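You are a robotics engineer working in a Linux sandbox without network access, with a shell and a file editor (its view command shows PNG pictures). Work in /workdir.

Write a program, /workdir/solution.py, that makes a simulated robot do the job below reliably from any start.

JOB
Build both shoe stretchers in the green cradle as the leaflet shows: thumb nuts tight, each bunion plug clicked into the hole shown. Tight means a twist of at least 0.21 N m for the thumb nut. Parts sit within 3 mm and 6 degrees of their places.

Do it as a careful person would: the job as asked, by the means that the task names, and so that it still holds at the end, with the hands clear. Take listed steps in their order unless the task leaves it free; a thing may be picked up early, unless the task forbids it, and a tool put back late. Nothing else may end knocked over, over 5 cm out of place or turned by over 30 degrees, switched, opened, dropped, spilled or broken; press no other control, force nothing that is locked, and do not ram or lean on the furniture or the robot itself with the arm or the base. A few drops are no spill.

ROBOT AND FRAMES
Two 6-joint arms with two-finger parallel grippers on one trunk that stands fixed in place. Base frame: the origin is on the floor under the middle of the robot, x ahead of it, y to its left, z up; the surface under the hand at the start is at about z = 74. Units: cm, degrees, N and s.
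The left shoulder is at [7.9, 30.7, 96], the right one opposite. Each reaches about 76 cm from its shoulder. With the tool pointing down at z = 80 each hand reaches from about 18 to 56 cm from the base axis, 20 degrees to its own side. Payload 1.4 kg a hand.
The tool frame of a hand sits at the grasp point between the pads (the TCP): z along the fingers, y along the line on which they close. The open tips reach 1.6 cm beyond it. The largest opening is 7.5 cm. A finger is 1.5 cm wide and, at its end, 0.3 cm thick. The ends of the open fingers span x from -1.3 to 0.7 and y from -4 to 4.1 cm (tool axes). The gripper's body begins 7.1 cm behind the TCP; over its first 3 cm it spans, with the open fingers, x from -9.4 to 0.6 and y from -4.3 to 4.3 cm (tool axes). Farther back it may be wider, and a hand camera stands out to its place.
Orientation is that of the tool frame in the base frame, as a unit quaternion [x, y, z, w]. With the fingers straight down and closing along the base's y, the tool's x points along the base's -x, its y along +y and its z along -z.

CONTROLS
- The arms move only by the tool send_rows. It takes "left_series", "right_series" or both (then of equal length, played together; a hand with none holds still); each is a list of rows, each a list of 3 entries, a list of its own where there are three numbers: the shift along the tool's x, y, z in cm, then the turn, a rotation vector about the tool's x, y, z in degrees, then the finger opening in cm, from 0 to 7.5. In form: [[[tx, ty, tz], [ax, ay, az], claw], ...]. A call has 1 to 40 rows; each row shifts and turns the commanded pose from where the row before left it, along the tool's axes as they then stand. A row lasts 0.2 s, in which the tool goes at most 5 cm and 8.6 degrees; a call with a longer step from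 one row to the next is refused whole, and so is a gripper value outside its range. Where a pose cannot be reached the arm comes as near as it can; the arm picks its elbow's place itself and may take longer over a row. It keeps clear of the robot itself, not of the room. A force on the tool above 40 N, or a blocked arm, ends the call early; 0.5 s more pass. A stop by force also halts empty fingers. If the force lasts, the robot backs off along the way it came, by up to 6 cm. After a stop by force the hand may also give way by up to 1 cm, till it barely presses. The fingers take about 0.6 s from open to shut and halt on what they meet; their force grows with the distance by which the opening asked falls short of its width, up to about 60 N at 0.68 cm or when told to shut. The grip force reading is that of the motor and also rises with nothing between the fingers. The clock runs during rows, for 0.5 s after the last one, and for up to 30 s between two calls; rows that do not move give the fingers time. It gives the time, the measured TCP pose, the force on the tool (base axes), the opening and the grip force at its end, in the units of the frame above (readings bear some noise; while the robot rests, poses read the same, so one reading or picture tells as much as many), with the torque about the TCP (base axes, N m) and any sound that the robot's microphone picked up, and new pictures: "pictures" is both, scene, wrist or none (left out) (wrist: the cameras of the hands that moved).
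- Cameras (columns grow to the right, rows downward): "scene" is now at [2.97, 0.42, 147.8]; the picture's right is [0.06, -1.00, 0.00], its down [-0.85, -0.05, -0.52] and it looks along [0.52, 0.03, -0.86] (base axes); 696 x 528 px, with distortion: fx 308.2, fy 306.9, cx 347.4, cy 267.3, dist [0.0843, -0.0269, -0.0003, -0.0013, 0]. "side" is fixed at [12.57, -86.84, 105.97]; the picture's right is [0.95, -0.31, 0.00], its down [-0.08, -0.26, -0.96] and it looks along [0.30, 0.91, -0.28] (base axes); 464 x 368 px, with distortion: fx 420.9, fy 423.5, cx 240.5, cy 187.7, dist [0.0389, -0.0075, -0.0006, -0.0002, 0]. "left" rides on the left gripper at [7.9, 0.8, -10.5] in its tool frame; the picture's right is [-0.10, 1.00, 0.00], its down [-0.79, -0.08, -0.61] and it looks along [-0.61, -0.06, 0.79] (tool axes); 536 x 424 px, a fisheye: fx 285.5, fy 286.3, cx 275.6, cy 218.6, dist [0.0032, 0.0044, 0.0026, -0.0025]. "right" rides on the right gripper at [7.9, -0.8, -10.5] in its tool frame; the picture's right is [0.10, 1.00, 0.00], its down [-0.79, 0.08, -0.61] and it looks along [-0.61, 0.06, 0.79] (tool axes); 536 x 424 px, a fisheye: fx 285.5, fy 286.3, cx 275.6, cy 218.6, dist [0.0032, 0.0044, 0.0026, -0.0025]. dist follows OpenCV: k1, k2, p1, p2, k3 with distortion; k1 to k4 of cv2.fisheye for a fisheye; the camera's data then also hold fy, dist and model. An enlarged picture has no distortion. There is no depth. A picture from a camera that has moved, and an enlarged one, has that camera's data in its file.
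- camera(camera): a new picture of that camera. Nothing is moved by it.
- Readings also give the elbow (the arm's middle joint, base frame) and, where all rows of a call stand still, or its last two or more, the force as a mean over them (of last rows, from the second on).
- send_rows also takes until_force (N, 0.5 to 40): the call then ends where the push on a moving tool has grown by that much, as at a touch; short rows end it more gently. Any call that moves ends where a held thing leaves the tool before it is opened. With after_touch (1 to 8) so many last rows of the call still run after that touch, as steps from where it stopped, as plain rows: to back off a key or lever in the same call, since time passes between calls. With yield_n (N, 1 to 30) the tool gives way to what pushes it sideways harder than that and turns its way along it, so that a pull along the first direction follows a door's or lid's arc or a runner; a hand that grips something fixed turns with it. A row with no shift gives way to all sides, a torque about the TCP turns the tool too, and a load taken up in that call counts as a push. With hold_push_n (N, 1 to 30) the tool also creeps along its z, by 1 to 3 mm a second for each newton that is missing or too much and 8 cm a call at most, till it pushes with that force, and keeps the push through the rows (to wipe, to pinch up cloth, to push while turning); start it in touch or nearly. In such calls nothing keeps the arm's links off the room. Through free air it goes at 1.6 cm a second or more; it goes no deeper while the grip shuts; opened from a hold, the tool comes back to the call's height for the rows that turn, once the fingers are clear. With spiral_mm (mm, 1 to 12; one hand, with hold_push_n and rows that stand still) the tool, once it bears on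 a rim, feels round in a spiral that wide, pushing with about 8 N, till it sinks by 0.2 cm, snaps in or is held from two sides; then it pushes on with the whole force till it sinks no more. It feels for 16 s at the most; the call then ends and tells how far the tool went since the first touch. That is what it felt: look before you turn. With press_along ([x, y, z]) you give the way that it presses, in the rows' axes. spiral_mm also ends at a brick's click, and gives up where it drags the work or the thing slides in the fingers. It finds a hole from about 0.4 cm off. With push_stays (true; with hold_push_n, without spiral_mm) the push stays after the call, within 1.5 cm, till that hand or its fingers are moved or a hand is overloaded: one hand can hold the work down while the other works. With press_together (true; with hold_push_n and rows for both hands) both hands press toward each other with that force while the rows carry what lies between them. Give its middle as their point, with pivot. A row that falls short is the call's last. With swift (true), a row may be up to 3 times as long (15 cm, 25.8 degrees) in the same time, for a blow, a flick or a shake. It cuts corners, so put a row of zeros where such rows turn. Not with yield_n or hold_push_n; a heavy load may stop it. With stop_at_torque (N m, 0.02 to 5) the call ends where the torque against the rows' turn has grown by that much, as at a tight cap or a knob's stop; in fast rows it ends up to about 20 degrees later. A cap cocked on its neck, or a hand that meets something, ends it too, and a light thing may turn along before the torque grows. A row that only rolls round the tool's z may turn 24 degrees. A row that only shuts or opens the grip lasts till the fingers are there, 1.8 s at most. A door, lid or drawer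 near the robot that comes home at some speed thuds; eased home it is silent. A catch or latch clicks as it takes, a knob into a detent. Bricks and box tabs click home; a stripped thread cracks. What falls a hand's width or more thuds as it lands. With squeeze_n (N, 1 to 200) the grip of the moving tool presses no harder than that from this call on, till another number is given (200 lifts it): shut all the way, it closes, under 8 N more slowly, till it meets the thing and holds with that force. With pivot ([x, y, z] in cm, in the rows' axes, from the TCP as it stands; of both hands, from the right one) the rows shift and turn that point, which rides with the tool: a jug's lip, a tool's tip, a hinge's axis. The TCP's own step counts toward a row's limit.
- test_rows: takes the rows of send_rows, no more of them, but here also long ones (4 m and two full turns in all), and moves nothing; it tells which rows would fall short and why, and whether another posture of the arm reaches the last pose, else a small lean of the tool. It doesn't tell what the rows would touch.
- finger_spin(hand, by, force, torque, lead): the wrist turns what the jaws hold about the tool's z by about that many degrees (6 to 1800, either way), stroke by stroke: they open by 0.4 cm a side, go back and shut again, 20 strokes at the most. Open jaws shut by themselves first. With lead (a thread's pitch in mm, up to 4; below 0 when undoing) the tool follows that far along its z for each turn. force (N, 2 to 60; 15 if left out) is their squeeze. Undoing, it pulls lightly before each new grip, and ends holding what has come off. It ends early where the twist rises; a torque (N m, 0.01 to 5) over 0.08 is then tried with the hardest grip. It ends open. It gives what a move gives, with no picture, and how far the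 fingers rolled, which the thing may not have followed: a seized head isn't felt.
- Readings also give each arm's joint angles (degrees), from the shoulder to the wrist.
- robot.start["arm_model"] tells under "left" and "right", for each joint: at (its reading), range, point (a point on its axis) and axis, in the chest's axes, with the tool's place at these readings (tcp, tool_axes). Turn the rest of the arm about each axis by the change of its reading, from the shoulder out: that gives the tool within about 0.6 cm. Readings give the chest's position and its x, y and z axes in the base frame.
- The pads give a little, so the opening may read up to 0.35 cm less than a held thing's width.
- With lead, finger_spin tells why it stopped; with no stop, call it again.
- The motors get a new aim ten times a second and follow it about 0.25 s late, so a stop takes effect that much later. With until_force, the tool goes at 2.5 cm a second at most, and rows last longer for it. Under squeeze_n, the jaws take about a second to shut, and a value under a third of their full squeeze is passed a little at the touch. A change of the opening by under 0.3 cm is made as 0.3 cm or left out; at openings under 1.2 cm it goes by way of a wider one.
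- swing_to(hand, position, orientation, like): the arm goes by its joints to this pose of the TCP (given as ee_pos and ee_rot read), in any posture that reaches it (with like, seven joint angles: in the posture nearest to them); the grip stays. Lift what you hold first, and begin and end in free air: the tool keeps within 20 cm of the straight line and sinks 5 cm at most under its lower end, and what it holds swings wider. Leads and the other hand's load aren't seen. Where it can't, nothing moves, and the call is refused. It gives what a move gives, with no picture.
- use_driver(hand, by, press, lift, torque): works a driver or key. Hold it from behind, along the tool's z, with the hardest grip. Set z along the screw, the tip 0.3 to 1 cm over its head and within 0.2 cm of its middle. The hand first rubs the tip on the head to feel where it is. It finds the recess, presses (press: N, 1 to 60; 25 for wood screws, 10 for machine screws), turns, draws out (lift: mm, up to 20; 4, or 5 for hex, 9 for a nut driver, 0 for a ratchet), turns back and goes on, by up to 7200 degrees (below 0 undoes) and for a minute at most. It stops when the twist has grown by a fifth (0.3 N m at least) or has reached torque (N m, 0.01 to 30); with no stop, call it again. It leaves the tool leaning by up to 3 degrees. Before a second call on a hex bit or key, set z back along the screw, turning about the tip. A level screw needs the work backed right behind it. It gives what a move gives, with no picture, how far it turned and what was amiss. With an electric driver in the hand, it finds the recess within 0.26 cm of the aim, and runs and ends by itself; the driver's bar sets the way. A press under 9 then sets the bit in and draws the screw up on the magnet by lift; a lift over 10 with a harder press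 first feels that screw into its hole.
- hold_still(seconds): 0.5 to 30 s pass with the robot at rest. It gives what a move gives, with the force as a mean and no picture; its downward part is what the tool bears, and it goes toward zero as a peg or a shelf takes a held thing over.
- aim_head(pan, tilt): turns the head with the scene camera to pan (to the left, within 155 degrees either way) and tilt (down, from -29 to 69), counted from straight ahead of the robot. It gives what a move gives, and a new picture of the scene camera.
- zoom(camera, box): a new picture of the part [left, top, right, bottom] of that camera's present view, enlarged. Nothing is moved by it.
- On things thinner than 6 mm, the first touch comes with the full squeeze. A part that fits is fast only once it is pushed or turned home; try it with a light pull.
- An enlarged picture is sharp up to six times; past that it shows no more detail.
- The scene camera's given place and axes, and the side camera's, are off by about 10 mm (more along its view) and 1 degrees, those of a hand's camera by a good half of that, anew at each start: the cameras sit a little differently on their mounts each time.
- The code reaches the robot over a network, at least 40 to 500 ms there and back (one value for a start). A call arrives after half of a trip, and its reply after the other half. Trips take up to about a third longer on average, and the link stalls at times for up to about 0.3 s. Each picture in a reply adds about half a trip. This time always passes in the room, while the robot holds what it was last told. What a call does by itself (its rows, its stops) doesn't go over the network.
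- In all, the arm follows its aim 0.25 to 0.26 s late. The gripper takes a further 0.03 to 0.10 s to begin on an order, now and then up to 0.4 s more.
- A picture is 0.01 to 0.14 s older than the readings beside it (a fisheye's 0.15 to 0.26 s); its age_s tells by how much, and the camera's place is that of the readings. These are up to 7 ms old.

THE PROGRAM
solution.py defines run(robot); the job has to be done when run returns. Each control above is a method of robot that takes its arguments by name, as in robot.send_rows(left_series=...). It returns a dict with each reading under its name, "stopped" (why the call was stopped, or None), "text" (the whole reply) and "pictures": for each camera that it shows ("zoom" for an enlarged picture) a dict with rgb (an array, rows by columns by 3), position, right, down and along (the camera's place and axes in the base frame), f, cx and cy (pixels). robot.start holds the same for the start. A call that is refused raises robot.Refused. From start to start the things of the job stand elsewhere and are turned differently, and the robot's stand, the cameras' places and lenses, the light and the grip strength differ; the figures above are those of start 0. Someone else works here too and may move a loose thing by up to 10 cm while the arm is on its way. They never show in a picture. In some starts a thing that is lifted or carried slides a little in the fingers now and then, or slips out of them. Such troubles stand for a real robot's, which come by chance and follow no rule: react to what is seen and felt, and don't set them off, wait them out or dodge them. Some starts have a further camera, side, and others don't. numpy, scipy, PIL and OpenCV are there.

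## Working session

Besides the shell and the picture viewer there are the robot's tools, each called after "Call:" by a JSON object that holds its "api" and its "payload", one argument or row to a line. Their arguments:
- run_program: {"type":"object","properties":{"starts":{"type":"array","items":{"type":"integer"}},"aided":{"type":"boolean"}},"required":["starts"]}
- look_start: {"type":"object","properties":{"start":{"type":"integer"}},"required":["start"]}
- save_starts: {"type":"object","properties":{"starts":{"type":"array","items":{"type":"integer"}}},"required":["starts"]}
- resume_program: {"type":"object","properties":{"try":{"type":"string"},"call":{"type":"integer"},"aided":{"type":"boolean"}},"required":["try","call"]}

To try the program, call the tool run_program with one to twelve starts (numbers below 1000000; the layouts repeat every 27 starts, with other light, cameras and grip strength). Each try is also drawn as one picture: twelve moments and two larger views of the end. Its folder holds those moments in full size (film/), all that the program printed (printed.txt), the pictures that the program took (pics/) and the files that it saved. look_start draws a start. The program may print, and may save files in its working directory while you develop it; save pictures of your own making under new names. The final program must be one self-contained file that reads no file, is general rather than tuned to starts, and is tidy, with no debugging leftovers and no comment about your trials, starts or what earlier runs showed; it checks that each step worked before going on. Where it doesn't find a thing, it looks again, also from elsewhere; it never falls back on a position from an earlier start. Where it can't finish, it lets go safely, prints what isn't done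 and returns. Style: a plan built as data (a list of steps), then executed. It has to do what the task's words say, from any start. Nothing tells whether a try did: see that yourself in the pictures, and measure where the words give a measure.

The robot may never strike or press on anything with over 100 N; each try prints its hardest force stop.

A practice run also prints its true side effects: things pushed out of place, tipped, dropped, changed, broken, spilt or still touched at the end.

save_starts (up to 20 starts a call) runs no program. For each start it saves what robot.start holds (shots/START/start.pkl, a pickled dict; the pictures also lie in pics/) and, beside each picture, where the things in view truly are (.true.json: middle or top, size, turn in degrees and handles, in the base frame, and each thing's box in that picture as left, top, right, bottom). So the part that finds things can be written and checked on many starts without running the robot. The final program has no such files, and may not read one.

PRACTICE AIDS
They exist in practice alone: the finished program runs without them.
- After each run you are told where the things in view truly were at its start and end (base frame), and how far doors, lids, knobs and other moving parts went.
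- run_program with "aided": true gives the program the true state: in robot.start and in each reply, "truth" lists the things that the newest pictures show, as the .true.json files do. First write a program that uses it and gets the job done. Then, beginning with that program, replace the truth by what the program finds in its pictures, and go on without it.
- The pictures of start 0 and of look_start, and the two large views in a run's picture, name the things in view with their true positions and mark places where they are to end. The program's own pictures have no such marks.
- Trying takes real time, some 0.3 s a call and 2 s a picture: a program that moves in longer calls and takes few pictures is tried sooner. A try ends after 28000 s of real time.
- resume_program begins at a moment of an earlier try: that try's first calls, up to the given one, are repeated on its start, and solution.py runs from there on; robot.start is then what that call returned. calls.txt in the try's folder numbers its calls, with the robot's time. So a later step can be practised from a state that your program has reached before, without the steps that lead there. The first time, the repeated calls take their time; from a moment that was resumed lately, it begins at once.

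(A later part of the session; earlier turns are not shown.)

```bash
cd /workdir && cat p/70_plan.py p/80_job.py
```

```text
# ---------------------------------------------------------------------------------- planning

HOVER = 4.5
RELEASE = 0.55          # how much wider than a part the fingers open at its place
ASIDES = ((0., 0.), (0.4, 2.), (-0.4, 2.), (0.85, 7.), (-0.85, 7.))
Leg = namedtuple('Leg', 'arm grip start aside goal final price')


def strain(arm, tools):
    """A cost for how awkward these tool poses are for the arm; infinite out of reach."""
    slack = np.minimum(*[arm.chain.slack(arm.rough_joints(shift(0, 0, up) @ tools)) for up in (0, HOVER + 1)])
    lean = np.arccos(np.clip(-tools[..., 2, 2], -1, 1)) / DEG
    askew = np.abs(np.arcsin(np.clip(tools[..., 2, 1], -1, 1))) / DEG
    cost = (np.maximum(0, 60 - slack) / 12) ** 2 + (lean / 42) ** 2 + (askew / 12) ** 2
    return np.where((slack > 12) & (lean < 66) & (askew < 32), cost, np.inf)


def blindness(arm, tools, relief):
    """A cost for how poorly the hand's camera sees what lies at the fingertips: at a flat slant, or not at all."""
    eyes, tips = tools[:, :3] @ arm.camera[:, 3], tools[:, :3] @ np.r_[FINGERTIPS, 1]
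    way = tips[:, None] + (eyes - tips)[:, None] * np.linspace(0.2, 1, 12)[:, None]
    slant = np.arccos(unit(eyes - tips)[:, 2]) / DEG
    return (np.maximum(0, slant - 50) / 22) ** 2 + 4 * (way[..., 2] < relief.height(way, 4) + 0.5).any(1)


def handling(arm, kind, poses, relief, openings, care, asides=((0., 0.),)):
    """For each grip, the least cost of holding the part at one of these poses, that pose, and how far aside to aim.

    Where a finger has no room, the hand may aim aside at a price: the part then gives way as the fingers shut.
    """
    tools = poses[:, None] @ kind.tools
    base = strain(arm, tools) + [g.cost for g in kind.grips]
    some = np.isfinite(base)
    base[some] += care * blindness(arm, tools[some], relief)
    cost, aim, openings = np.full(base.shape, np.inf), np.zeros(base.shape), np.broadcast_to(openings, base.shape)
    for aside, price in asides:
        some, new = base + price < np.minimum(cost, cost.min() + 25), np.full(base.shape, np.inf)
        new[some] = base[some] + price + relief.crowding(tools[some] @ shift(0, aside, 0), openings[some], arm.side)
        aim, cost = np.where(new < cost, aside, aim), np.minimum(new, cost)
    best = cost.argmin(0)
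    return cost.min(0), poses[best], aim[best, np.arange(len(best))]


def stages(kind, relief):
    """Poses at which a part can be put down on free flat ground, and a cost for each."""
    spots = np.array([(x, side * y, 0.) for x in np.arange(-13.5, 14, 3) for y in np.arange(1.5, 37, 3) for side in (1, -1)])
    found = []
    for rest in kind.stages:
        for R in spins(360 if kind.round and rest[2, 2] > 0.99 else 15) @ rest:
            poses = pose(R, spots - R @ kind.shape.middle)
            floor = relief.height(spots)
            poses[:, 2, 3] = floor + kind.height(R)
            under = kind.hull @ R.T + poses[:, None, :3, 3]
            free = (relief.height(under, -1) < floor[:, None] + 0.02).all(1) & (relief.height(under) > floor[:, None] - 0.02).all(1)
            found.append(poses[free & (floor < DECK) & ((floor < 0.02) | (not kind.round))])
    poses = np.concatenate(found)
    edge = np.minimum(17.8 - np.abs(poses[:, 0, 3]), 10)
    return poses, 4 + 0.1 * (10 - edge)


def plan(arms, part, goals, relief):
    """The first leg of the cheapest way to get a part to one of the goals, put down at most twice between."""
    kind = part.kind
    widths, openings = np.array([(g.width, g.opening) for g in kind.grips]).T
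    asides = ASIDES if kind.round else ASIDES[:3]
    first, starts, aims = map(np.array, zip(*[handling(arm, kind, kind.alike(part.T), relief, openings, 0.3, asides) for arm in arms]))
    last, ends, _ = map(np.array, zip(*[handling(arm, kind, goals, relief, widths + RELEASE, 1.) for arm in arms]))
    for a, g in part.barred:
        first[a, g] += 3
    if not np.isfinite(first).any() or not np.isfinite(last).any():
        raise Trouble(f'neither hand can {"place" if np.isfinite(first).any() else "get at"} the {kind.name}')
    a, g = np.unravel_index(np.argmin(first + last), first.shape)
    price = (first + last)[a, g]
    direct = Leg(arms[a], g, starts[a, g], aims[a, g], ends[a, g], True, price)
    if price < first.min() + last.min() + 6:
        return direct

    poses, tolls = stages(kind, relief)
    step = 360 if not kind.round else 30 if kind is NUT else 180
    variants = np.array([kind.alike(T, step) for T in poses])
    extra = np.array([g.cost for g in kind.grips])
    cost, place = np.full((len(poses), *first.shape), np.inf), np.zeros((len(poses), *first.shape), int)
    for rest in np.unique(np.round(poses[:, 2, :3], 2), axis=0):
        some = np.flatnonzero(np.abs(poses[:, 2, :3] - rest).max(1) < 0.02)
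        for v in range(variants.shape[1]):
            tools = variants[some[0], v] @ kind.tools
            lowest = (hand(3) @ tools[:, 2, :3].T + tools[:, 2, 3]).min(0) - poses[some[0], 2, 3]
            grips = np.flatnonzero((lowest + kind.height(poses[some[0], :3, :3]) > 0.08) & (np.abs(tools[:, 2, 1]) < 0.2))
            for a, arm in enumerate(arms):
                cells = np.ix_(some, [a], grips)
                new = (strain(arm, variants[some, v][:, None] @ kind.tools[grips]) + extra[grips])[:, None]
                place[cells], cost[cells] = np.where(new < cost[cells], v, place[cells]), np.minimum(new, cost[cells])
    checked = np.zeros(len(poses), bool)
    while True:
        arrive, leave = (cost + first).min((1, 2)) + tolls, (cost + last).min((1, 2))
        via = (cost + (cost + (leave + tolls)[:, None, None]).min(0)).min((1, 2))
        back = (cost + (cost + arrive[:, None, None]).min(0)).min((1, 2)) + tolls + leave
        total = arrive + np.minimum(leave, via)
        best = np.argmin(total)
        if total[best] >= price:
            if np.isfinite(price):
                return direct
            raise Trouble(f'found no way to bring the {kind.name} to its place')
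        needed = [best] + [np.argmin(back)] * int(via[best] < leave[best])
        if checked[needed].all():
            a, g = np.unravel_index(np.argmin(cost[best] + first), first.shape)
            return Leg(arms[a], g, starts[a, g], aims[a, g], variants[best, place[best, a, g]], False, total[best])
        order = np.argsort(np.minimum(total, back))
        for s in {*needed, *order[~checked[order]][:25]} - {*np.flatnonzero(checked)}:
            a, g = np.nonzero(np.isfinite(cost[s]))
            cost[s, a, g] += relief.crowding(variants[s, place[s, a, g]] @ kind.tools[g], openings[g], 1 - 2 * a)
            checked[s] = True


def longest_run(arm, tools, relief):
    """Of a ring of tool poses, the most in a row that the arm can follow."""
    q = arm.rough_joints(shift(0, 0, 0.5) @ tools)
    ends = np.minimum(q - arm.chain.limits[:, 0], arm.chain.limits[:, 1] - q).min(-1)
    free = (ends > 12 * DEG) & (arm.chain.slack(q) > 25) & (relief.crowding(shift(0, 0, 0.3) @ tools, 4.2, arm.side) < 5)
    order = np.roll(np.arange(len(tools)), -np.argmin(free))
    runs = np.split(order, np.flatnonzero(~free[order]))
    return max((run[free[run]] for run in runs), key=len)


def route(arm, goal, relief, claw):
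    """Joint angles that take the hand, with what it holds, over everything to the goal's joint angles."""
    points = np.vstack(hand([claw, arm.width], arm.side))
    if arm.held:
        points = np.vstack([points, apply(arm.held.in_hand, arm.held.kind.hull)])
    chain, ends = arm.chain, [arm.q, goal]
    tools = [arm.model(q, arm.play)[0] for q in ends]

    def raised(T, up):
        q = np.clip(arm.rough_joints(shift(0, 0, up) @ T), chain.limits[:, 0] + 4 * DEG, chain.limits[:, 1] - 4 * DEG)
        q[2] = max(q[2], chain.zero[2] + 36 * DEG)
        return q

    def gap(q):
        world = apply(arm.model(q, arm.play)[0], points)
        return (world[:, 2] - relief.height(world, -1)).min()

    def steps(a, b):
        A, B = chain.forward(a)[0], chain.forward(b)[0]
        count = int(max(np.linalg.norm(A[:3, 3] - B[:3, 3]) / 3.5, np.abs(a - b).max() / (6.5 * DEG))) + 1
        return [a + (b - a) * k / count for k in range(1, count + 1)]

    middle = (ends[0] + ends[1]) / 2
    home = np.r_[middle[0], 22 * DEG, 88 * DEG, 58 * DEG, 90 * DEG, middle[5]]
    for detour in ([], [home]):
        for height in (0, 4, 6.5, 9, 11.5, 14, 18, 23):
            tops = [raised(T, height - T[2, 3]) if height > T[2, 3] + 0.5 else q for T, q in zip(tools, ends)]
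            stops = [tops[0], *detour, tops[1]]
            across = [q for a, b in zip(stops, stops[1:]) for q in steps(a, b)]
            if all(gap(q) > min(1.5, gap(tops[0]) - 0.1, gap(tops[1]) - 0.1) and gap(q) > 0.6 for q in across):
                up = steps(ends[0], tops[0]) + tops[:1] if tops[0] is not ends[0] else []
                down = tops[1:] + steps(tops[1], ends[1]) if tops[1] is not ends[1] else []
                return up + across + down
    raise Trouble(f'found no free way for the {arm.name} hand')


def viewpoint(arm, target, distance, relief, slant=0, earlier=()):
    """The easiest tool pose, and its cost, from which the hand's camera sees the target at about this slant.

    It keeps away from the lines of sight of earlier views.
    """
    R = (spins(15)[:, None] @ turn(np.arange(-30, 50, 10)[:, None] * DEG * -Y) @ DOWN).reshape(-1, 3, 3)
    sight = arm.camera[:3, :3] @ unit(np.array([0, -0.2, 1]))
    tools, rays = pose(R, target - R @ (arm.camera[:3, 3] + distance * sight)), R @ sight
    cost = strain(arm, tools) + relief.crowding(shift(0, 0, -2) @ tools, 7.5, arm.side)
    cost += ((np.arccos(-rays[:, 2]) / DEG - slant) / (15 if slant else 33)) ** 2
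    for view in earlier:
        cost += 10 * np.exp(5 * (rays @ unit(target - view.T[:3, 3]) - 1))
    way = target + rays[:, None] * np.arange(-8, -1.9, 0.5)[:, None]
    cost += 10 * (way[..., 2] < relief.height(way, 3)).any(1)
    return tools[np.argmin(cost)], cost.min()


# ---------------------------------------------------------------------------------- looking

class Workshop:
    """The robot at the bench: it finds the parts, and moves its hands among them."""

    def __init__(self, robot, wanted):
        self.robot, self.wanted, self.arms = robot, wanted, [Arm(robot, 'left'), Arm(robot, 'right')]
        self.scene, self.head, self.parked = None, None, set()

    def park(self, arm):
        """Takes a hand out of the way, beside the bench."""
        if arm not in self.parked:
            goal = arm.chain.solve(arm.to_bench @ pose(DOWN, (24, 54 * arm.side, 98)))
            if self.scene:
                arm.follow(route(arm, goal, self.scene.relief(arm.held), arm.claw))
            else:
                arm.follow(np.linspace(arm.q, goal, 12)[1:])
            self.parked.add(arm)

    def travel(self, arm, T, claw=None):
        """Brings a hand to a pose, over everything in between."""
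        self.park(next(other for other in self.arms if other is not arm))
        self.parked.discard(arm)
        claw = arm.claw if claw is None else claw
        arm.follow(route(arm, arm.joints(T), self.scene.relief(arm.held), arm.width if arm.held else claw), claw)

    def lift(self, arm, height=HOVER):
        """Raises a hand straight up, as far as it reaches."""
        path = []
        for up in np.linspace(0, height, int(height / 0.8) + 2)[1:]:
            T = shift(0, 0, up) @ arm.tool()
            if arm.chain.slack(arm.rough_joints(T)) < 8:
                break
            path.append(arm.joints(T))
        if path:
            arm.follow(path, free=False)

    def find_bench(self):
        """Finds the green cradle with the head's camera, which sets the bench frame."""
        grid = np.stack(np.meshgrid(np.arange(15, 95, 0.5), np.arange(-60, 60, 0.5), TABLE_TOP - TABLE + DECK), -1)[:, :, 0]
        for pan in (5, 30, -20):
            picture = self.robot.aim_head(pan=pan, tilt=56)['pictures']['scene']
            view = View(picture)
            pixels = view.project(grid)
            F, inside = sample(tones(view.rgb), pixels), view.inside(pixels)
            red, yellow, _ = np.moveaxis(F - np.median(F[inside], 0), 2, 0)
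            green = cv2.morphologyEx(((red < -0.17) & (yellow > -0.2) & inside).astype(np.uint8), cv2.MORPH_OPEN, np.ones((5, 5)))
            _, labels = cv2.connectedComponents(green)
            spots = grid[labels == 1 + np.argmax(np.bincount(labels.ravel(), minlength=2)[1:])]
            if not 550 < len(spots) / 4 < 950:
                continue
            middle, _, angle = cv2.minAreaRect(spots[:, :2].astype(np.float32))
            to_bench = inverse(pose(turn(((angle + 45) % 90 - 45) * DEG * Z), (*middle, TABLE_TOP - TABLE)))
            view, bench = View(picture, to_bench), Body(BENCH, np.eye(4))
            align([view], [bench], eye=Body(None, view.T, doubt(1.2, 1.2, 1, 1.5)))
            if bench.match > 0.3:
                self.scene, self.head = Scene(to_bench), view
                self.scene.find_leaflet(view)
                for arm in self.arms:
                    arm.refer_to(to_bench)
                return
        raise Trouble('the green cradle is not in sight')

    def head_views(self):
        """Enlarged pictures of both halves of the bench."""
        for arm in self.arms:
            self.park(arm)
        (x0, x1, y0, y1), views = WORK_AREA, []
        for area in ((x0, x1, -3, y1), (x0, x1, y0, 3)):
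            box = self.head.box(rectangle(*area, 0))
            views.append(View(self.robot.zoom(camera='scene', box=box)['pictures']['zoom']))
            views[-1].T = self.head.T
        align([self.head, *views], [self.scene.bench], self.scene.parts, Body(None, self.head.T, doubt(0.4, 0.4, 0.4, 0.4)))
        return views

    def look(self, arm, view=None):
        """Corrects the poses of the tool, of what it holds and of all other parts in a picture from the hand."""
        view = view or arm.picture()
        eye, held = Body(None, arm.tool(), arm.tool_cov()), arm.held
        if held:
            held.T, held.cov = eye.T @ held.grasp, held.play(eye.T, 0.08, 1.5)
        shown = [part for part in self.scene.parts if view.inside(view.project(apply(part.T, part.kind.hull))).any()]
        for part in self.scene.parts:
            part.match, part.shown = 0., 0
        for part in shown:
            part.cov = part.cov + RESTING
        align([view], [self.scene.bench, *shown], [self.scene.leaflet], eye, held)
        arm.learn(eye.T, eye.cov)
        if held:
            slid = Part(held.kind, held.T, held.play(eye.T, 0.4, 6))
            align([view], [slid], self.scene.others(held))
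            if slid.match > held.match + 0.07:
                held.T, held.match = slid.T, slid.match
                held.grasp = held.kind.nearest(inverse(eye.T) @ slid.T, held.grasp)
            held.in_hand = held.kind.nearest(inverse(eye.T) @ held.T, held.grasp)
        return view

    def view_of(self, target, distance, slant=0, earlier=(), arms=None, claw=7.5):
        """Takes the better placed hand to where its camera sees the target. Returns that arm, if there is one."""
        relief, target = self.scene.relief(), np.array(target, float)
        options = [(*viewpoint(arm, target, distance, relief, slant, earlier), arm) for arm in arms or self.arms]
        T, cost, arm = min(options, key=lambda option: option[1] + 1.5 * (option[2] in self.parked))
        if np.isfinite(cost):
            self.travel(arm, T, claw)
            return arm

    def survey(self):
        """Finds the bench and the parts, and lets each arm learn where its hand truly is."""
        for arm in self.arms:
            self.park(arm)
        self.find_bench()
        views = self.head_views()
        self.scene.find(self.wanted, views)
        for arm in self.arms:
            for x, y, distance, claw in ((-3, 16, 34, 7.5), (6, 32, 30, 2.), (-8, 36, 28, 4.)):
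                if self.view_of((x, y * arm.side, 0), distance, arms=[arm], claw=claw):
                    view = arm.picture()
                    arm.find_mount(view)
                    views.append(self.look(arm, view))
        self.scene.find(self.wanted, views)
        for arm in self.arms[::-1]:
            self.feel_fingertips(arm)

    def feel_fingertips(self, arm):
        """Touches a free spot of the bench lightly, which tells how far the fingers truly reach."""
        relief, R = self.scene.relief(), spins(30) @ DOWN
        spots = np.array([(x, y * arm.side, 0.) for x in np.arange(-13, 4, 2) for y in np.arange(3, 36, 2)])
        spots[:, 2] = self.scene.ground.height(spots)
        spots = spots[(relief.height(spots, -1) == spots[:, 2]) & (spots[:, 2] < DECK)]
        spots[:, 2] = np.where(spots[:, 2] > 1, DECK, 0)
        tools = pose(R, spots[:, None] - R @ FINGERTIPS).reshape(-1, 4, 4)
        cost = strain(arm, tools) + relief.crowding(shift(0, 0, 0.4) @ tools, 1.5, arm.side) + 0.2 * np.hypot(*tools[:, :2, 3].T)
        T = tools[np.argmin(cost)]
        self.travel(arm, shift(0, 0, 3) @ T, 0)
        self.look(arm)
        arm.move(shift(0, 0, 1.1) @ T, step=0.5)
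        self.look(arm)
        arm.sink(arm.tool()[2, 3] - T[2, 3] + 0.6, FINGERTIPS)
        self.look(arm)
        arm.lengthen(np.clip(arm.tool()[2, 3] - T[2, 3], -0.2, 0.7))
        self.lift(arm)

    def search(self, kind):
        """Looks over the whole bench anew, and then from close by, till no part of this kind is missing."""
        views = self.head_views()
        self.scene.forget(views)
        if kind not in self.scene.find(self.wanted, views):
            return
        for unusual in (False, True):
            for x, y in ((0, -36), (0, 34), (12, 18), (12, -18), (-10, -18), (-10, 18), (0, 0), (20, -40), (20, 36)):
                if kind not in self.scene.find(self.wanted, views, unusual, views[-1:] if len(views) > 2 else views):
                    return
                arm = self.view_of((x, y, 0), 28, 30 * unusual)
                if arm:
                    views.append(self.look(arm))
            views = views[:2]

    def examine(self, part):
        """Looks closely at a round part from two sides to learn which way it points."""
        views = []
        for _ in range(2):
            middle = apply(part.T, part.kind.anchor)
            arm = self.view_of(middle, 19, 50, views)
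            if arm:
                part.cov = doubt(0.2, 0.15, 5, 5)
                view = self.look(arm)
                self.confirm(part)
                views.append(arm.picture(view.box(middle + rectangle(-2, 2, -2, 2, 0))))
        self.scene.orient(part, views)
        return views

    def confirm(self, part):
        """Gives a part up for lost if the last picture does not show it where it was."""
        if part.shown and part.match < 0.8 * GOOD_MATCH:
            self.scene.parts.remove(part)
            raise Trouble(f'the {part.kind.name} is not where it was')
```

```bash
cd /workdir && cat p/90_build.py
```

```text
# ---------------------------------------------------------------------------------- building

Step = namedtuple('Step', 'name kind base place fixing')
SNUG, TIGHT = 0.13, 0.3             # N m
PUSHES = (10, 16, 22, 26)           # N


class Builder(Workshop):
    """Carries out steps, each of which brings one part to its place and fixes it there."""

    def __init__(self, robot, steps):
        super().__init__(robot, Counter(step.kind for step in steps))
        self.steps, self.placed, self.done = steps, {}, set()

    def goal(self, step):
        return self.placed[step.base].T @ step.place if step.base else step.place

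    def offsets(self, step, part):
        """How far the part's seats are from their places: the most sideways and the most upward."""
        miss = apply(part.T, part.kind.seats) - apply(self.goal(step), part.kind.seats)
        return np.hypot(miss[:, 0], miss[:, 1]).max(), miss[:, 2].max()

    def choose(self, step):
        """The loose part that is best for this step, looked for anew if need be."""
        def loose():
            return [part for part in self.scene.parts if part.kind is step.kind and not part.seated]

        def price(part):
            if self.offsets(step, part)[0] < 0.5:
                return 0
            try:
                return self.leg(step, part).price + 0.03 * np.linalg.norm(part.middle - self.goal(step)[:3, 3])
            except Trouble:
                return np.inf

        if sum(part.kind is step.kind for part in self.scene.parts) < self.wanted[step.kind]:
            self.search(step.kind)
        if not loose():
            raise Trouble(f'found no {step.kind.name}')
        return min(loose(), key=price) if len(loose()) > 1 else loose()[0]

    def leg(self, step, part):
        return plan(self.arms, part, step.kind.alike(shift(0, 0, step.kind.slide) @ self.goal(step)), self.scene.relief(part))

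    def pick(self, part, leg):
        """Takes a part up, after looking at it from right above."""
        arm, kind, grip = leg.arm, part.kind, part.kind.grips[leg.grip]

        def over(height):
            return shift(0, 0, height) @ kind.nearest(part.T, leg.start) @ grip.tool @ shift(0, leg.aside, 0)

        self.travel(arm, over(HOVER), grip.opening)
        for height in (2.2, 0):
            part.cov = part.cov + doubt(0.1, 0.02, 0.4, 1.5)
            view = self.look(arm)
            self.confirm(part)
            if height and self.scene.forget([view]):
                raise Trouble('a part has been moved')
            arm.move(over(height), step=0.8, free=height > 0)
        for _ in range(3):
            self.look(arm)
            if np.linalg.norm(between(arm.tool(), over(0))[:3]) < (0.15 if kind.round else 0.25):
                break
            arm.move(over(0), free=False)
        part.take_up(arm.tool(), grip)
        arm.grip(0, kind.squeeze, 6)
        arm.held = part
        if not grip.width - 0.45 < arm.width < grip.width + 0.3:
            part.barred.append((self.arms.index(arm), leg.grip))
            self.let_go(arm)
            raise Trouble(f'the fingers missed the {kind.name}')
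        self.lift(arm)
        self.look(arm)

    def let_go(self, arm, opening=None):
        """Opens the fingers, lifts the hand and looks at how the part has come to rest."""
        part, arm.held = arm.held, None
        part.T, part.cov = arm.tool() @ part.in_hand, doubt(0.2, 0.3, 3, 3)
        arm.grip(opening or part.grip.opening, wait=3)
        self.lift(arm)
        return self.look(arm)

    def put_down(self, arm, goal):
        """Sets the held part down on free ground."""
        part = arm.held
        self.travel(arm, shift(0, 0, 2.5) @ goal @ inverse(part.in_hand))
        self.look(arm)
        arm.move(shift(0, 0, -0.15) @ goal @ inverse(part.in_hand), step=0.5, free=False)
        view = self.let_go(arm)
        part.barred = []
        self.confirm(part)
        self.scene.lay(part, [view])

    def insert(self, step, arm, planned):
        """Lowers the held part onto its seats, trying afresh until they engage."""
        part, kind = arm.held, step.kind

        def over(height):
            return shift(0, 0, height) @ kind.nearest(self.goal(step), planned) @ inverse(part.in_hand)

        def engaged():
            for body in self.placed.values():
                body.cov = body.cov + doubt(0.05, 0, 0, 0.3)
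            self.look(arm)
            aside, up = self.offsets(step, part)
            return up < kind.gap - 0.25 and aside < 0.3

        self.travel(arm, over(kind.gap + 2))
        for attempt in range(8):
            self.look(arm)
            arm.move(over(kind.gap + 0.7), step=0.4)
            for _ in range(2):
                self.look(arm)
                seats = apply(part.in_hand, kind.seats)
                arm.settle(over(kind.gap), seats, 0.45)
            height = (apply(arm.tool(), seats) - apply(self.goal(step), kind.seats))[:, 2].mean()
            arm.sink(height - kind.gap + 1.1, seats.mean(0))
            if engaged():
                break
            self.lift(arm, 1.6)
        else:
            raise Trouble(f'the {kind.name} does not go in')
        if not step.fixing and kind.gap > 1:
            relief = self.scene.relief(part)
            lowest = [up for up in (0, 0.3) if relief.crowding(over(up)[None], part.grip.width + RELEASE, arm.side) < 5]
            arm.move(over(min(lowest, default=kind.slide)), step=0.5, free=False)
        else:
            arm.push(4, seats.mean(0))

    def bring(self, step):
        """Brings a part to its place, by way of free ground if it must change hands or be turned over."""
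        for _ in range(6):
            part = self.choose(step)
            if part.kind.round:
                self.examine(part)
            if self.in_place(step, part):
                return self.accept(step, part)
            self.done.discard(step.name)
            leg = self.leg(step, part)
            self.pick(part, leg)
            if leg.final:
                break
            self.put_down(leg.arm, leg.goal)
        else:
            raise Trouble(f'the {step.kind.name} does not come to lie right')
        arm, snaps = leg.arm, leg.arm.snaps
        self.insert(step, arm, leg.goal)
        if step.fixing == 'press':
            for force in PUSHES[:3]:
                if arm.snaps > snaps or arm.push(force, apply(part.in_hand, part.kind.seats[0])):
                    break
            if arm.snaps > snaps:
                self.done.add(step.name)
        self.let_go(arm, part.grip.width + RELEASE)
        self.confirm(part)
        self.accept(step, part)

    def in_place(self, step, part):
        aside, up = self.offsets(step, part)
        loose = 0 if step.name in self.done or not step.fixing else part.kind.slide + 0.15
        return aside < 0.3 and up < 0.3 + loose and part.T[2, 2] > np.cos((12 if part.kind.round else 5) * DEG)

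    def accept(self, step, part):
        """Books a part as seated if the last picture shows it so."""
        if not self.in_place(step, part):
            raise Trouble(f'the {part.kind.name} has not come to its place')
        height = part.T[2, 3] if step.fixing == 'screw' else self.goal(step)[2, 3]
        part.T = pose(upright(part.T[:3, 2]) @ part.T[:3, :3], (*part.T[:2, 3], height))
        part.cov, part.seated, self.placed[step.name] = doubt(0.05, 0, 0, 0.5), True, part
        self.scene.ground = Relief([piece for body in (self.scene.bench, *self.placed.values()) for piece in pieces_of(body)])
        if not step.fixing:
            self.done.add(step.name)

    def stroke(self, arm, tools, squeeze, feel=0, idle=0.):
        """Grips a nut and turns it through these tool poses, so many of them one by one to feel it.

        The pads slip before the thread can strip. Returns the most twist that was felt beyond the idle reading.
        """
        start, twist = shift(0, 0, 0.15) @ tools[0], -idle
        for _ in range(2):
            if np.linalg.norm(between(arm.tool(), start)[:3]) > 0.15:
                arm.move(start, step=0.6, free=False)
        arm.grip(0, squeeze, 5)
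        if abs(arm.width - 2.7) > 0.35:
            raise Trouble('the fingers missed the thumb nut')
        for piece in np.split(tools[1:], range(1, feel + 1)):
            if len(piece) and twist < (TIGHT if len(piece) == 1 else SNUG):
                arm.follow([arm.joints(T) for T in piece], free=False)
                twist = max(twist, arm.reply[arm.name + '_wrist_torque'][2] - idle)
        arm.grip(4.2, wait=2)
        return twist

    def screw(self, step):
        """Runs a nut down its stud stroke by stroke, till it has twice held more than the twist asked for."""
        nut = self.placed[step.name]

        def ring(up, rotations):
            return pose(rotations, nut.T[:3, 3] + up * Z - rotations @ (0.15, 0, 1.15))

        def swing(to):
            here = np.argmin(np.linalg.norm(turns - arm.tool()[:3, :3], axis=(1, 2)))
            arm.follow([arm.joints(T) for T in ring(0.45, turns[here::to])], free=False)

        relief, options = self.scene.relief(nut), []
        for arm in self.arms:
            for lean in (0, 12, 24):
                R = spins(6)[::-1] @ turn(-lean * DEG * Y) @ DOWN
                R = R[longest_run(arm, ring(0, R), relief)]
                options.append((min(len(R), 34) - 0.5 * lean + (arm not in self.parked), arm, R))
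        _, arm, turns = max(options, key=lambda option: option[0])
        if len(turns) < 7:
            raise Trouble('neither hand can turn the thumb nut')
        self.travel(arm, ring(2.5, turns[0]), 4.2)
        squeeze, idle, twist, held = 40, [0.1], 0, 0
        for _ in range(10 + 600 // len(turns)):
            nut.cov = doubt(0.03, 0.3, 0, 1)
            self.look(arm)
            up, snug = self.offsets(step, nut)[1], twist > SNUG
            twist = self.stroke(arm, ring(-0.05, turns), squeeze, 6 * (snug or up < 0.12), np.median(idle))
            held = held + 1 if twist > TIGHT else held * (twist > SNUG)
            if held == 2 and up < 0.25:
                self.lift(arm)
                self.done.add(step.name)
                return
            if held == 2:
                swing(1)
                held, twist = 0, self.stroke(arm, ring(0.05, turns[::-1]), 60)
            elif snug and SNUG < twist <= TIGHT:
                squeeze = min(squeeze + 10, 60)
            elif up > 0.2:
                idle.append(twist + np.median(idle))
            swing(-1)
        raise Trouble('the thumb nut does not come tight')

    def press(self, step):
        """Presses a plug with the shut fingertips, harder and harder till it snaps home."""
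        plug = self.placed[step.name]
        leans = np.arange(-30, 65, 5)
        R = (spins(10)[:, None] @ turn(leans[:, None] * DEG * -Y) @ DOWN).reshape(-1, 3, 3)
        tips = FINGERTIPS + 0.55 * np.clip(-R[:, 2, :1] / 0.2, -1, 1) * X
        tools = pose(R, apply(plug.T, 1.45 * Z) - (R @ tips[..., None])[..., 0])
        relief, pressed = self.scene.relief(plug), shift(0, 0, -0.3) @ tools
        costs = np.array([strain(arm, tools) + relief.crowding(pressed, 0, arm.side) + 4 * (1 + R[:, 2, 2]) for arm in self.arms])
        if not np.isfinite(costs).any():
            raise Trouble(f'neither hand can press the {step.kind.name}')
        a, k = np.unravel_index(np.argmin(costs), costs.shape)
        arm, tip, snaps = self.arms[a], tips[k], self.arms[a].snaps

        def over(height):
            return pose(R[k], apply(plug.T, (1.45 + height) * Z) - R[k] @ tip)

        def pressing():
            return arm.snaps == snaps and np.linalg.norm(apply(arm.tool(), tip) - apply(over(0), tip)) < 0.5

        self.travel(arm, over(2.5), 0)
        self.look(arm)
        arm.move(over(0.7), step=0.5)
        self.look(arm)
        arm.settle(over(0), tip[None], 0.45)
        arm.sink(apply(arm.tool(), tip)[2] - apply(over(0), tip)[2] + 0.5, tip)
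        for force in PUSHES:
            if pressing() and arm.push(force, tip):
                break
        if pressing():
            arm.bear(PUSHES[-1])
        self.lift(arm)
        self.look(arm)
        if arm.snaps == snaps:
            raise Trouble(f'the {step.kind.name} has not snapped in')
        self.done.add(step.name)

    def recover(self):
        """After a mishap: puts back what is still held, takes the hands away and looks at the bench afresh."""
        for arm in self.arms:
            if arm in self.parked:
                continue
            arm.reset()
            part = arm.held
            if part:
                arm.grip(0, part.kind.squeeze, 4)
                if abs(arm.width - part.grip.width) > 0.5:
                    self.scene.parts.remove(part)
                    arm.held = None
            if not arm.held and arm.width > 0.3:
                arm.grip(arm.width + RELEASE * (arm.claw == 0), wait=3)
            self.lift(arm)
            if arm.held:
                self.put_down(arm, part.origin)
        if self.scene:
            views = self.head_views()
            self.scene.forget(views)
            self.scene.find(self.wanted, views)

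    def attempt(self, name, action, tries=8):
        """Does a thing, and starts on it anew after each mishap. Tells whether it was done in the end."""
        for tried in range(tries):
            try:
                if tried:
                    self.recover()
                action()
                return True
            except (Trouble, self.robot.Refused, ValueError, IndexError) as trouble:
                self.report(name, trouble)
        return False

    def report(self, name, trouble):
        print(f'{name}: {trouble}')

    def do(self, step):
        """Carries out what is left to do of one step."""
        if step.name not in self.placed:
            self.bring(step)
        if step.name not in self.done:
            getattr(self, step.fixing)(step)

    def inspect(self):
        """Looks the work over from several sides, and strikes out the steps whose part no view shows in place."""
        views, doubtful = [], list(self.steps)
        for x, y in ((0, 0), (8, 6), (8, -6), (-8, 0)):
            arm = self.view_of((x, y, 4), 24, 35, views) if doubtful else None
            if arm:
                for part in self.placed.values():
                    part.cov = part.cov + doubt(0.08, 0.05, 0.3, 0.5)
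                views.append(self.look(arm))
                doubtful = [step for step in doubtful for part in [self.placed[step.name]]
                            if part.match < 0.8 * GOOD_MATCH or not self.in_place(step, part)]
        self.done -= {step.name for step in doubtful}

    def withdraw(self):
        """Takes both hands, empty, away from the work."""
        if any(arm.held for arm in self.arms):
            self.recover()
        for arm in self.arms:
            self.park(arm)


def leaflet_steps():
    """The job as the leaflet shows it, in its order. Each place is given in the frame of the part under it."""
    lanes = {'beech': LANE, 'cedar': -LANE}
    steps = [Step(f'{wood} spindle', SPINDLE, None, shift(0, y, DECK), None) for wood, y in lanes.items()]
    steps += [Step(kind.name, kind, f'{wood} spindle', shift(8.64, 2.6 * side, 0.6), None) for (wood, side), kind in TOES.items()]
    steps += [Step(kind.name, kind, f'{wood} spindle', shift(-9.4, 0, 2.2), None) for wood, kind in HEELS.items()]
    steps += [Step(f'{wood} thumb nut', NUT, f'{wood} spindle', shift(-9.4, 0, 5.9), 'screw') for wood in lanes]
    for kind, wood, side, hole in ((SMALL_PLUG, 'beech', 1, 4), (SMALL_PLUG, 'cedar', 1, 4), (SMALL_PLUG, 'beech', -1, 0),
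                                   (SMALL_PLUG, 'cedar', -1, 0), (LARGE_PLUG, 'beech', 1, 2), (LARGE_PLUG, 'cedar', -1, 2),
                                   (LARGE_PLUG, 'cedar', 1, 0)):
        toe, (x, z) = TOES[wood, side].name, TOE_HOLES[hole]
        steps.append(Step(f'{kind.name} in the {toe}', kind, toe, shift(x, -HOLE_LINE * side, z), 'press'))
    return steps


def run(robot):
    steps = leaflet_steps()
    builder = Builder(robot, steps)
    if builder.attempt('survey', builder.survey, 3):
        for step in steps:
            if not builder.attempt(step.name, partial(builder.do, step)) and step.name not in builder.placed:
                break
        else:
            builder.attempt('inspection', builder.inspect, 2)
    builder.attempt('withdrawal', builder.withdraw, 3)
    missing = [step.name for step in steps if step.name not in builder.done]
    print('Not done: ' + '; '.join(missing) if missing else 'Both shoe stretchers are built.')
```

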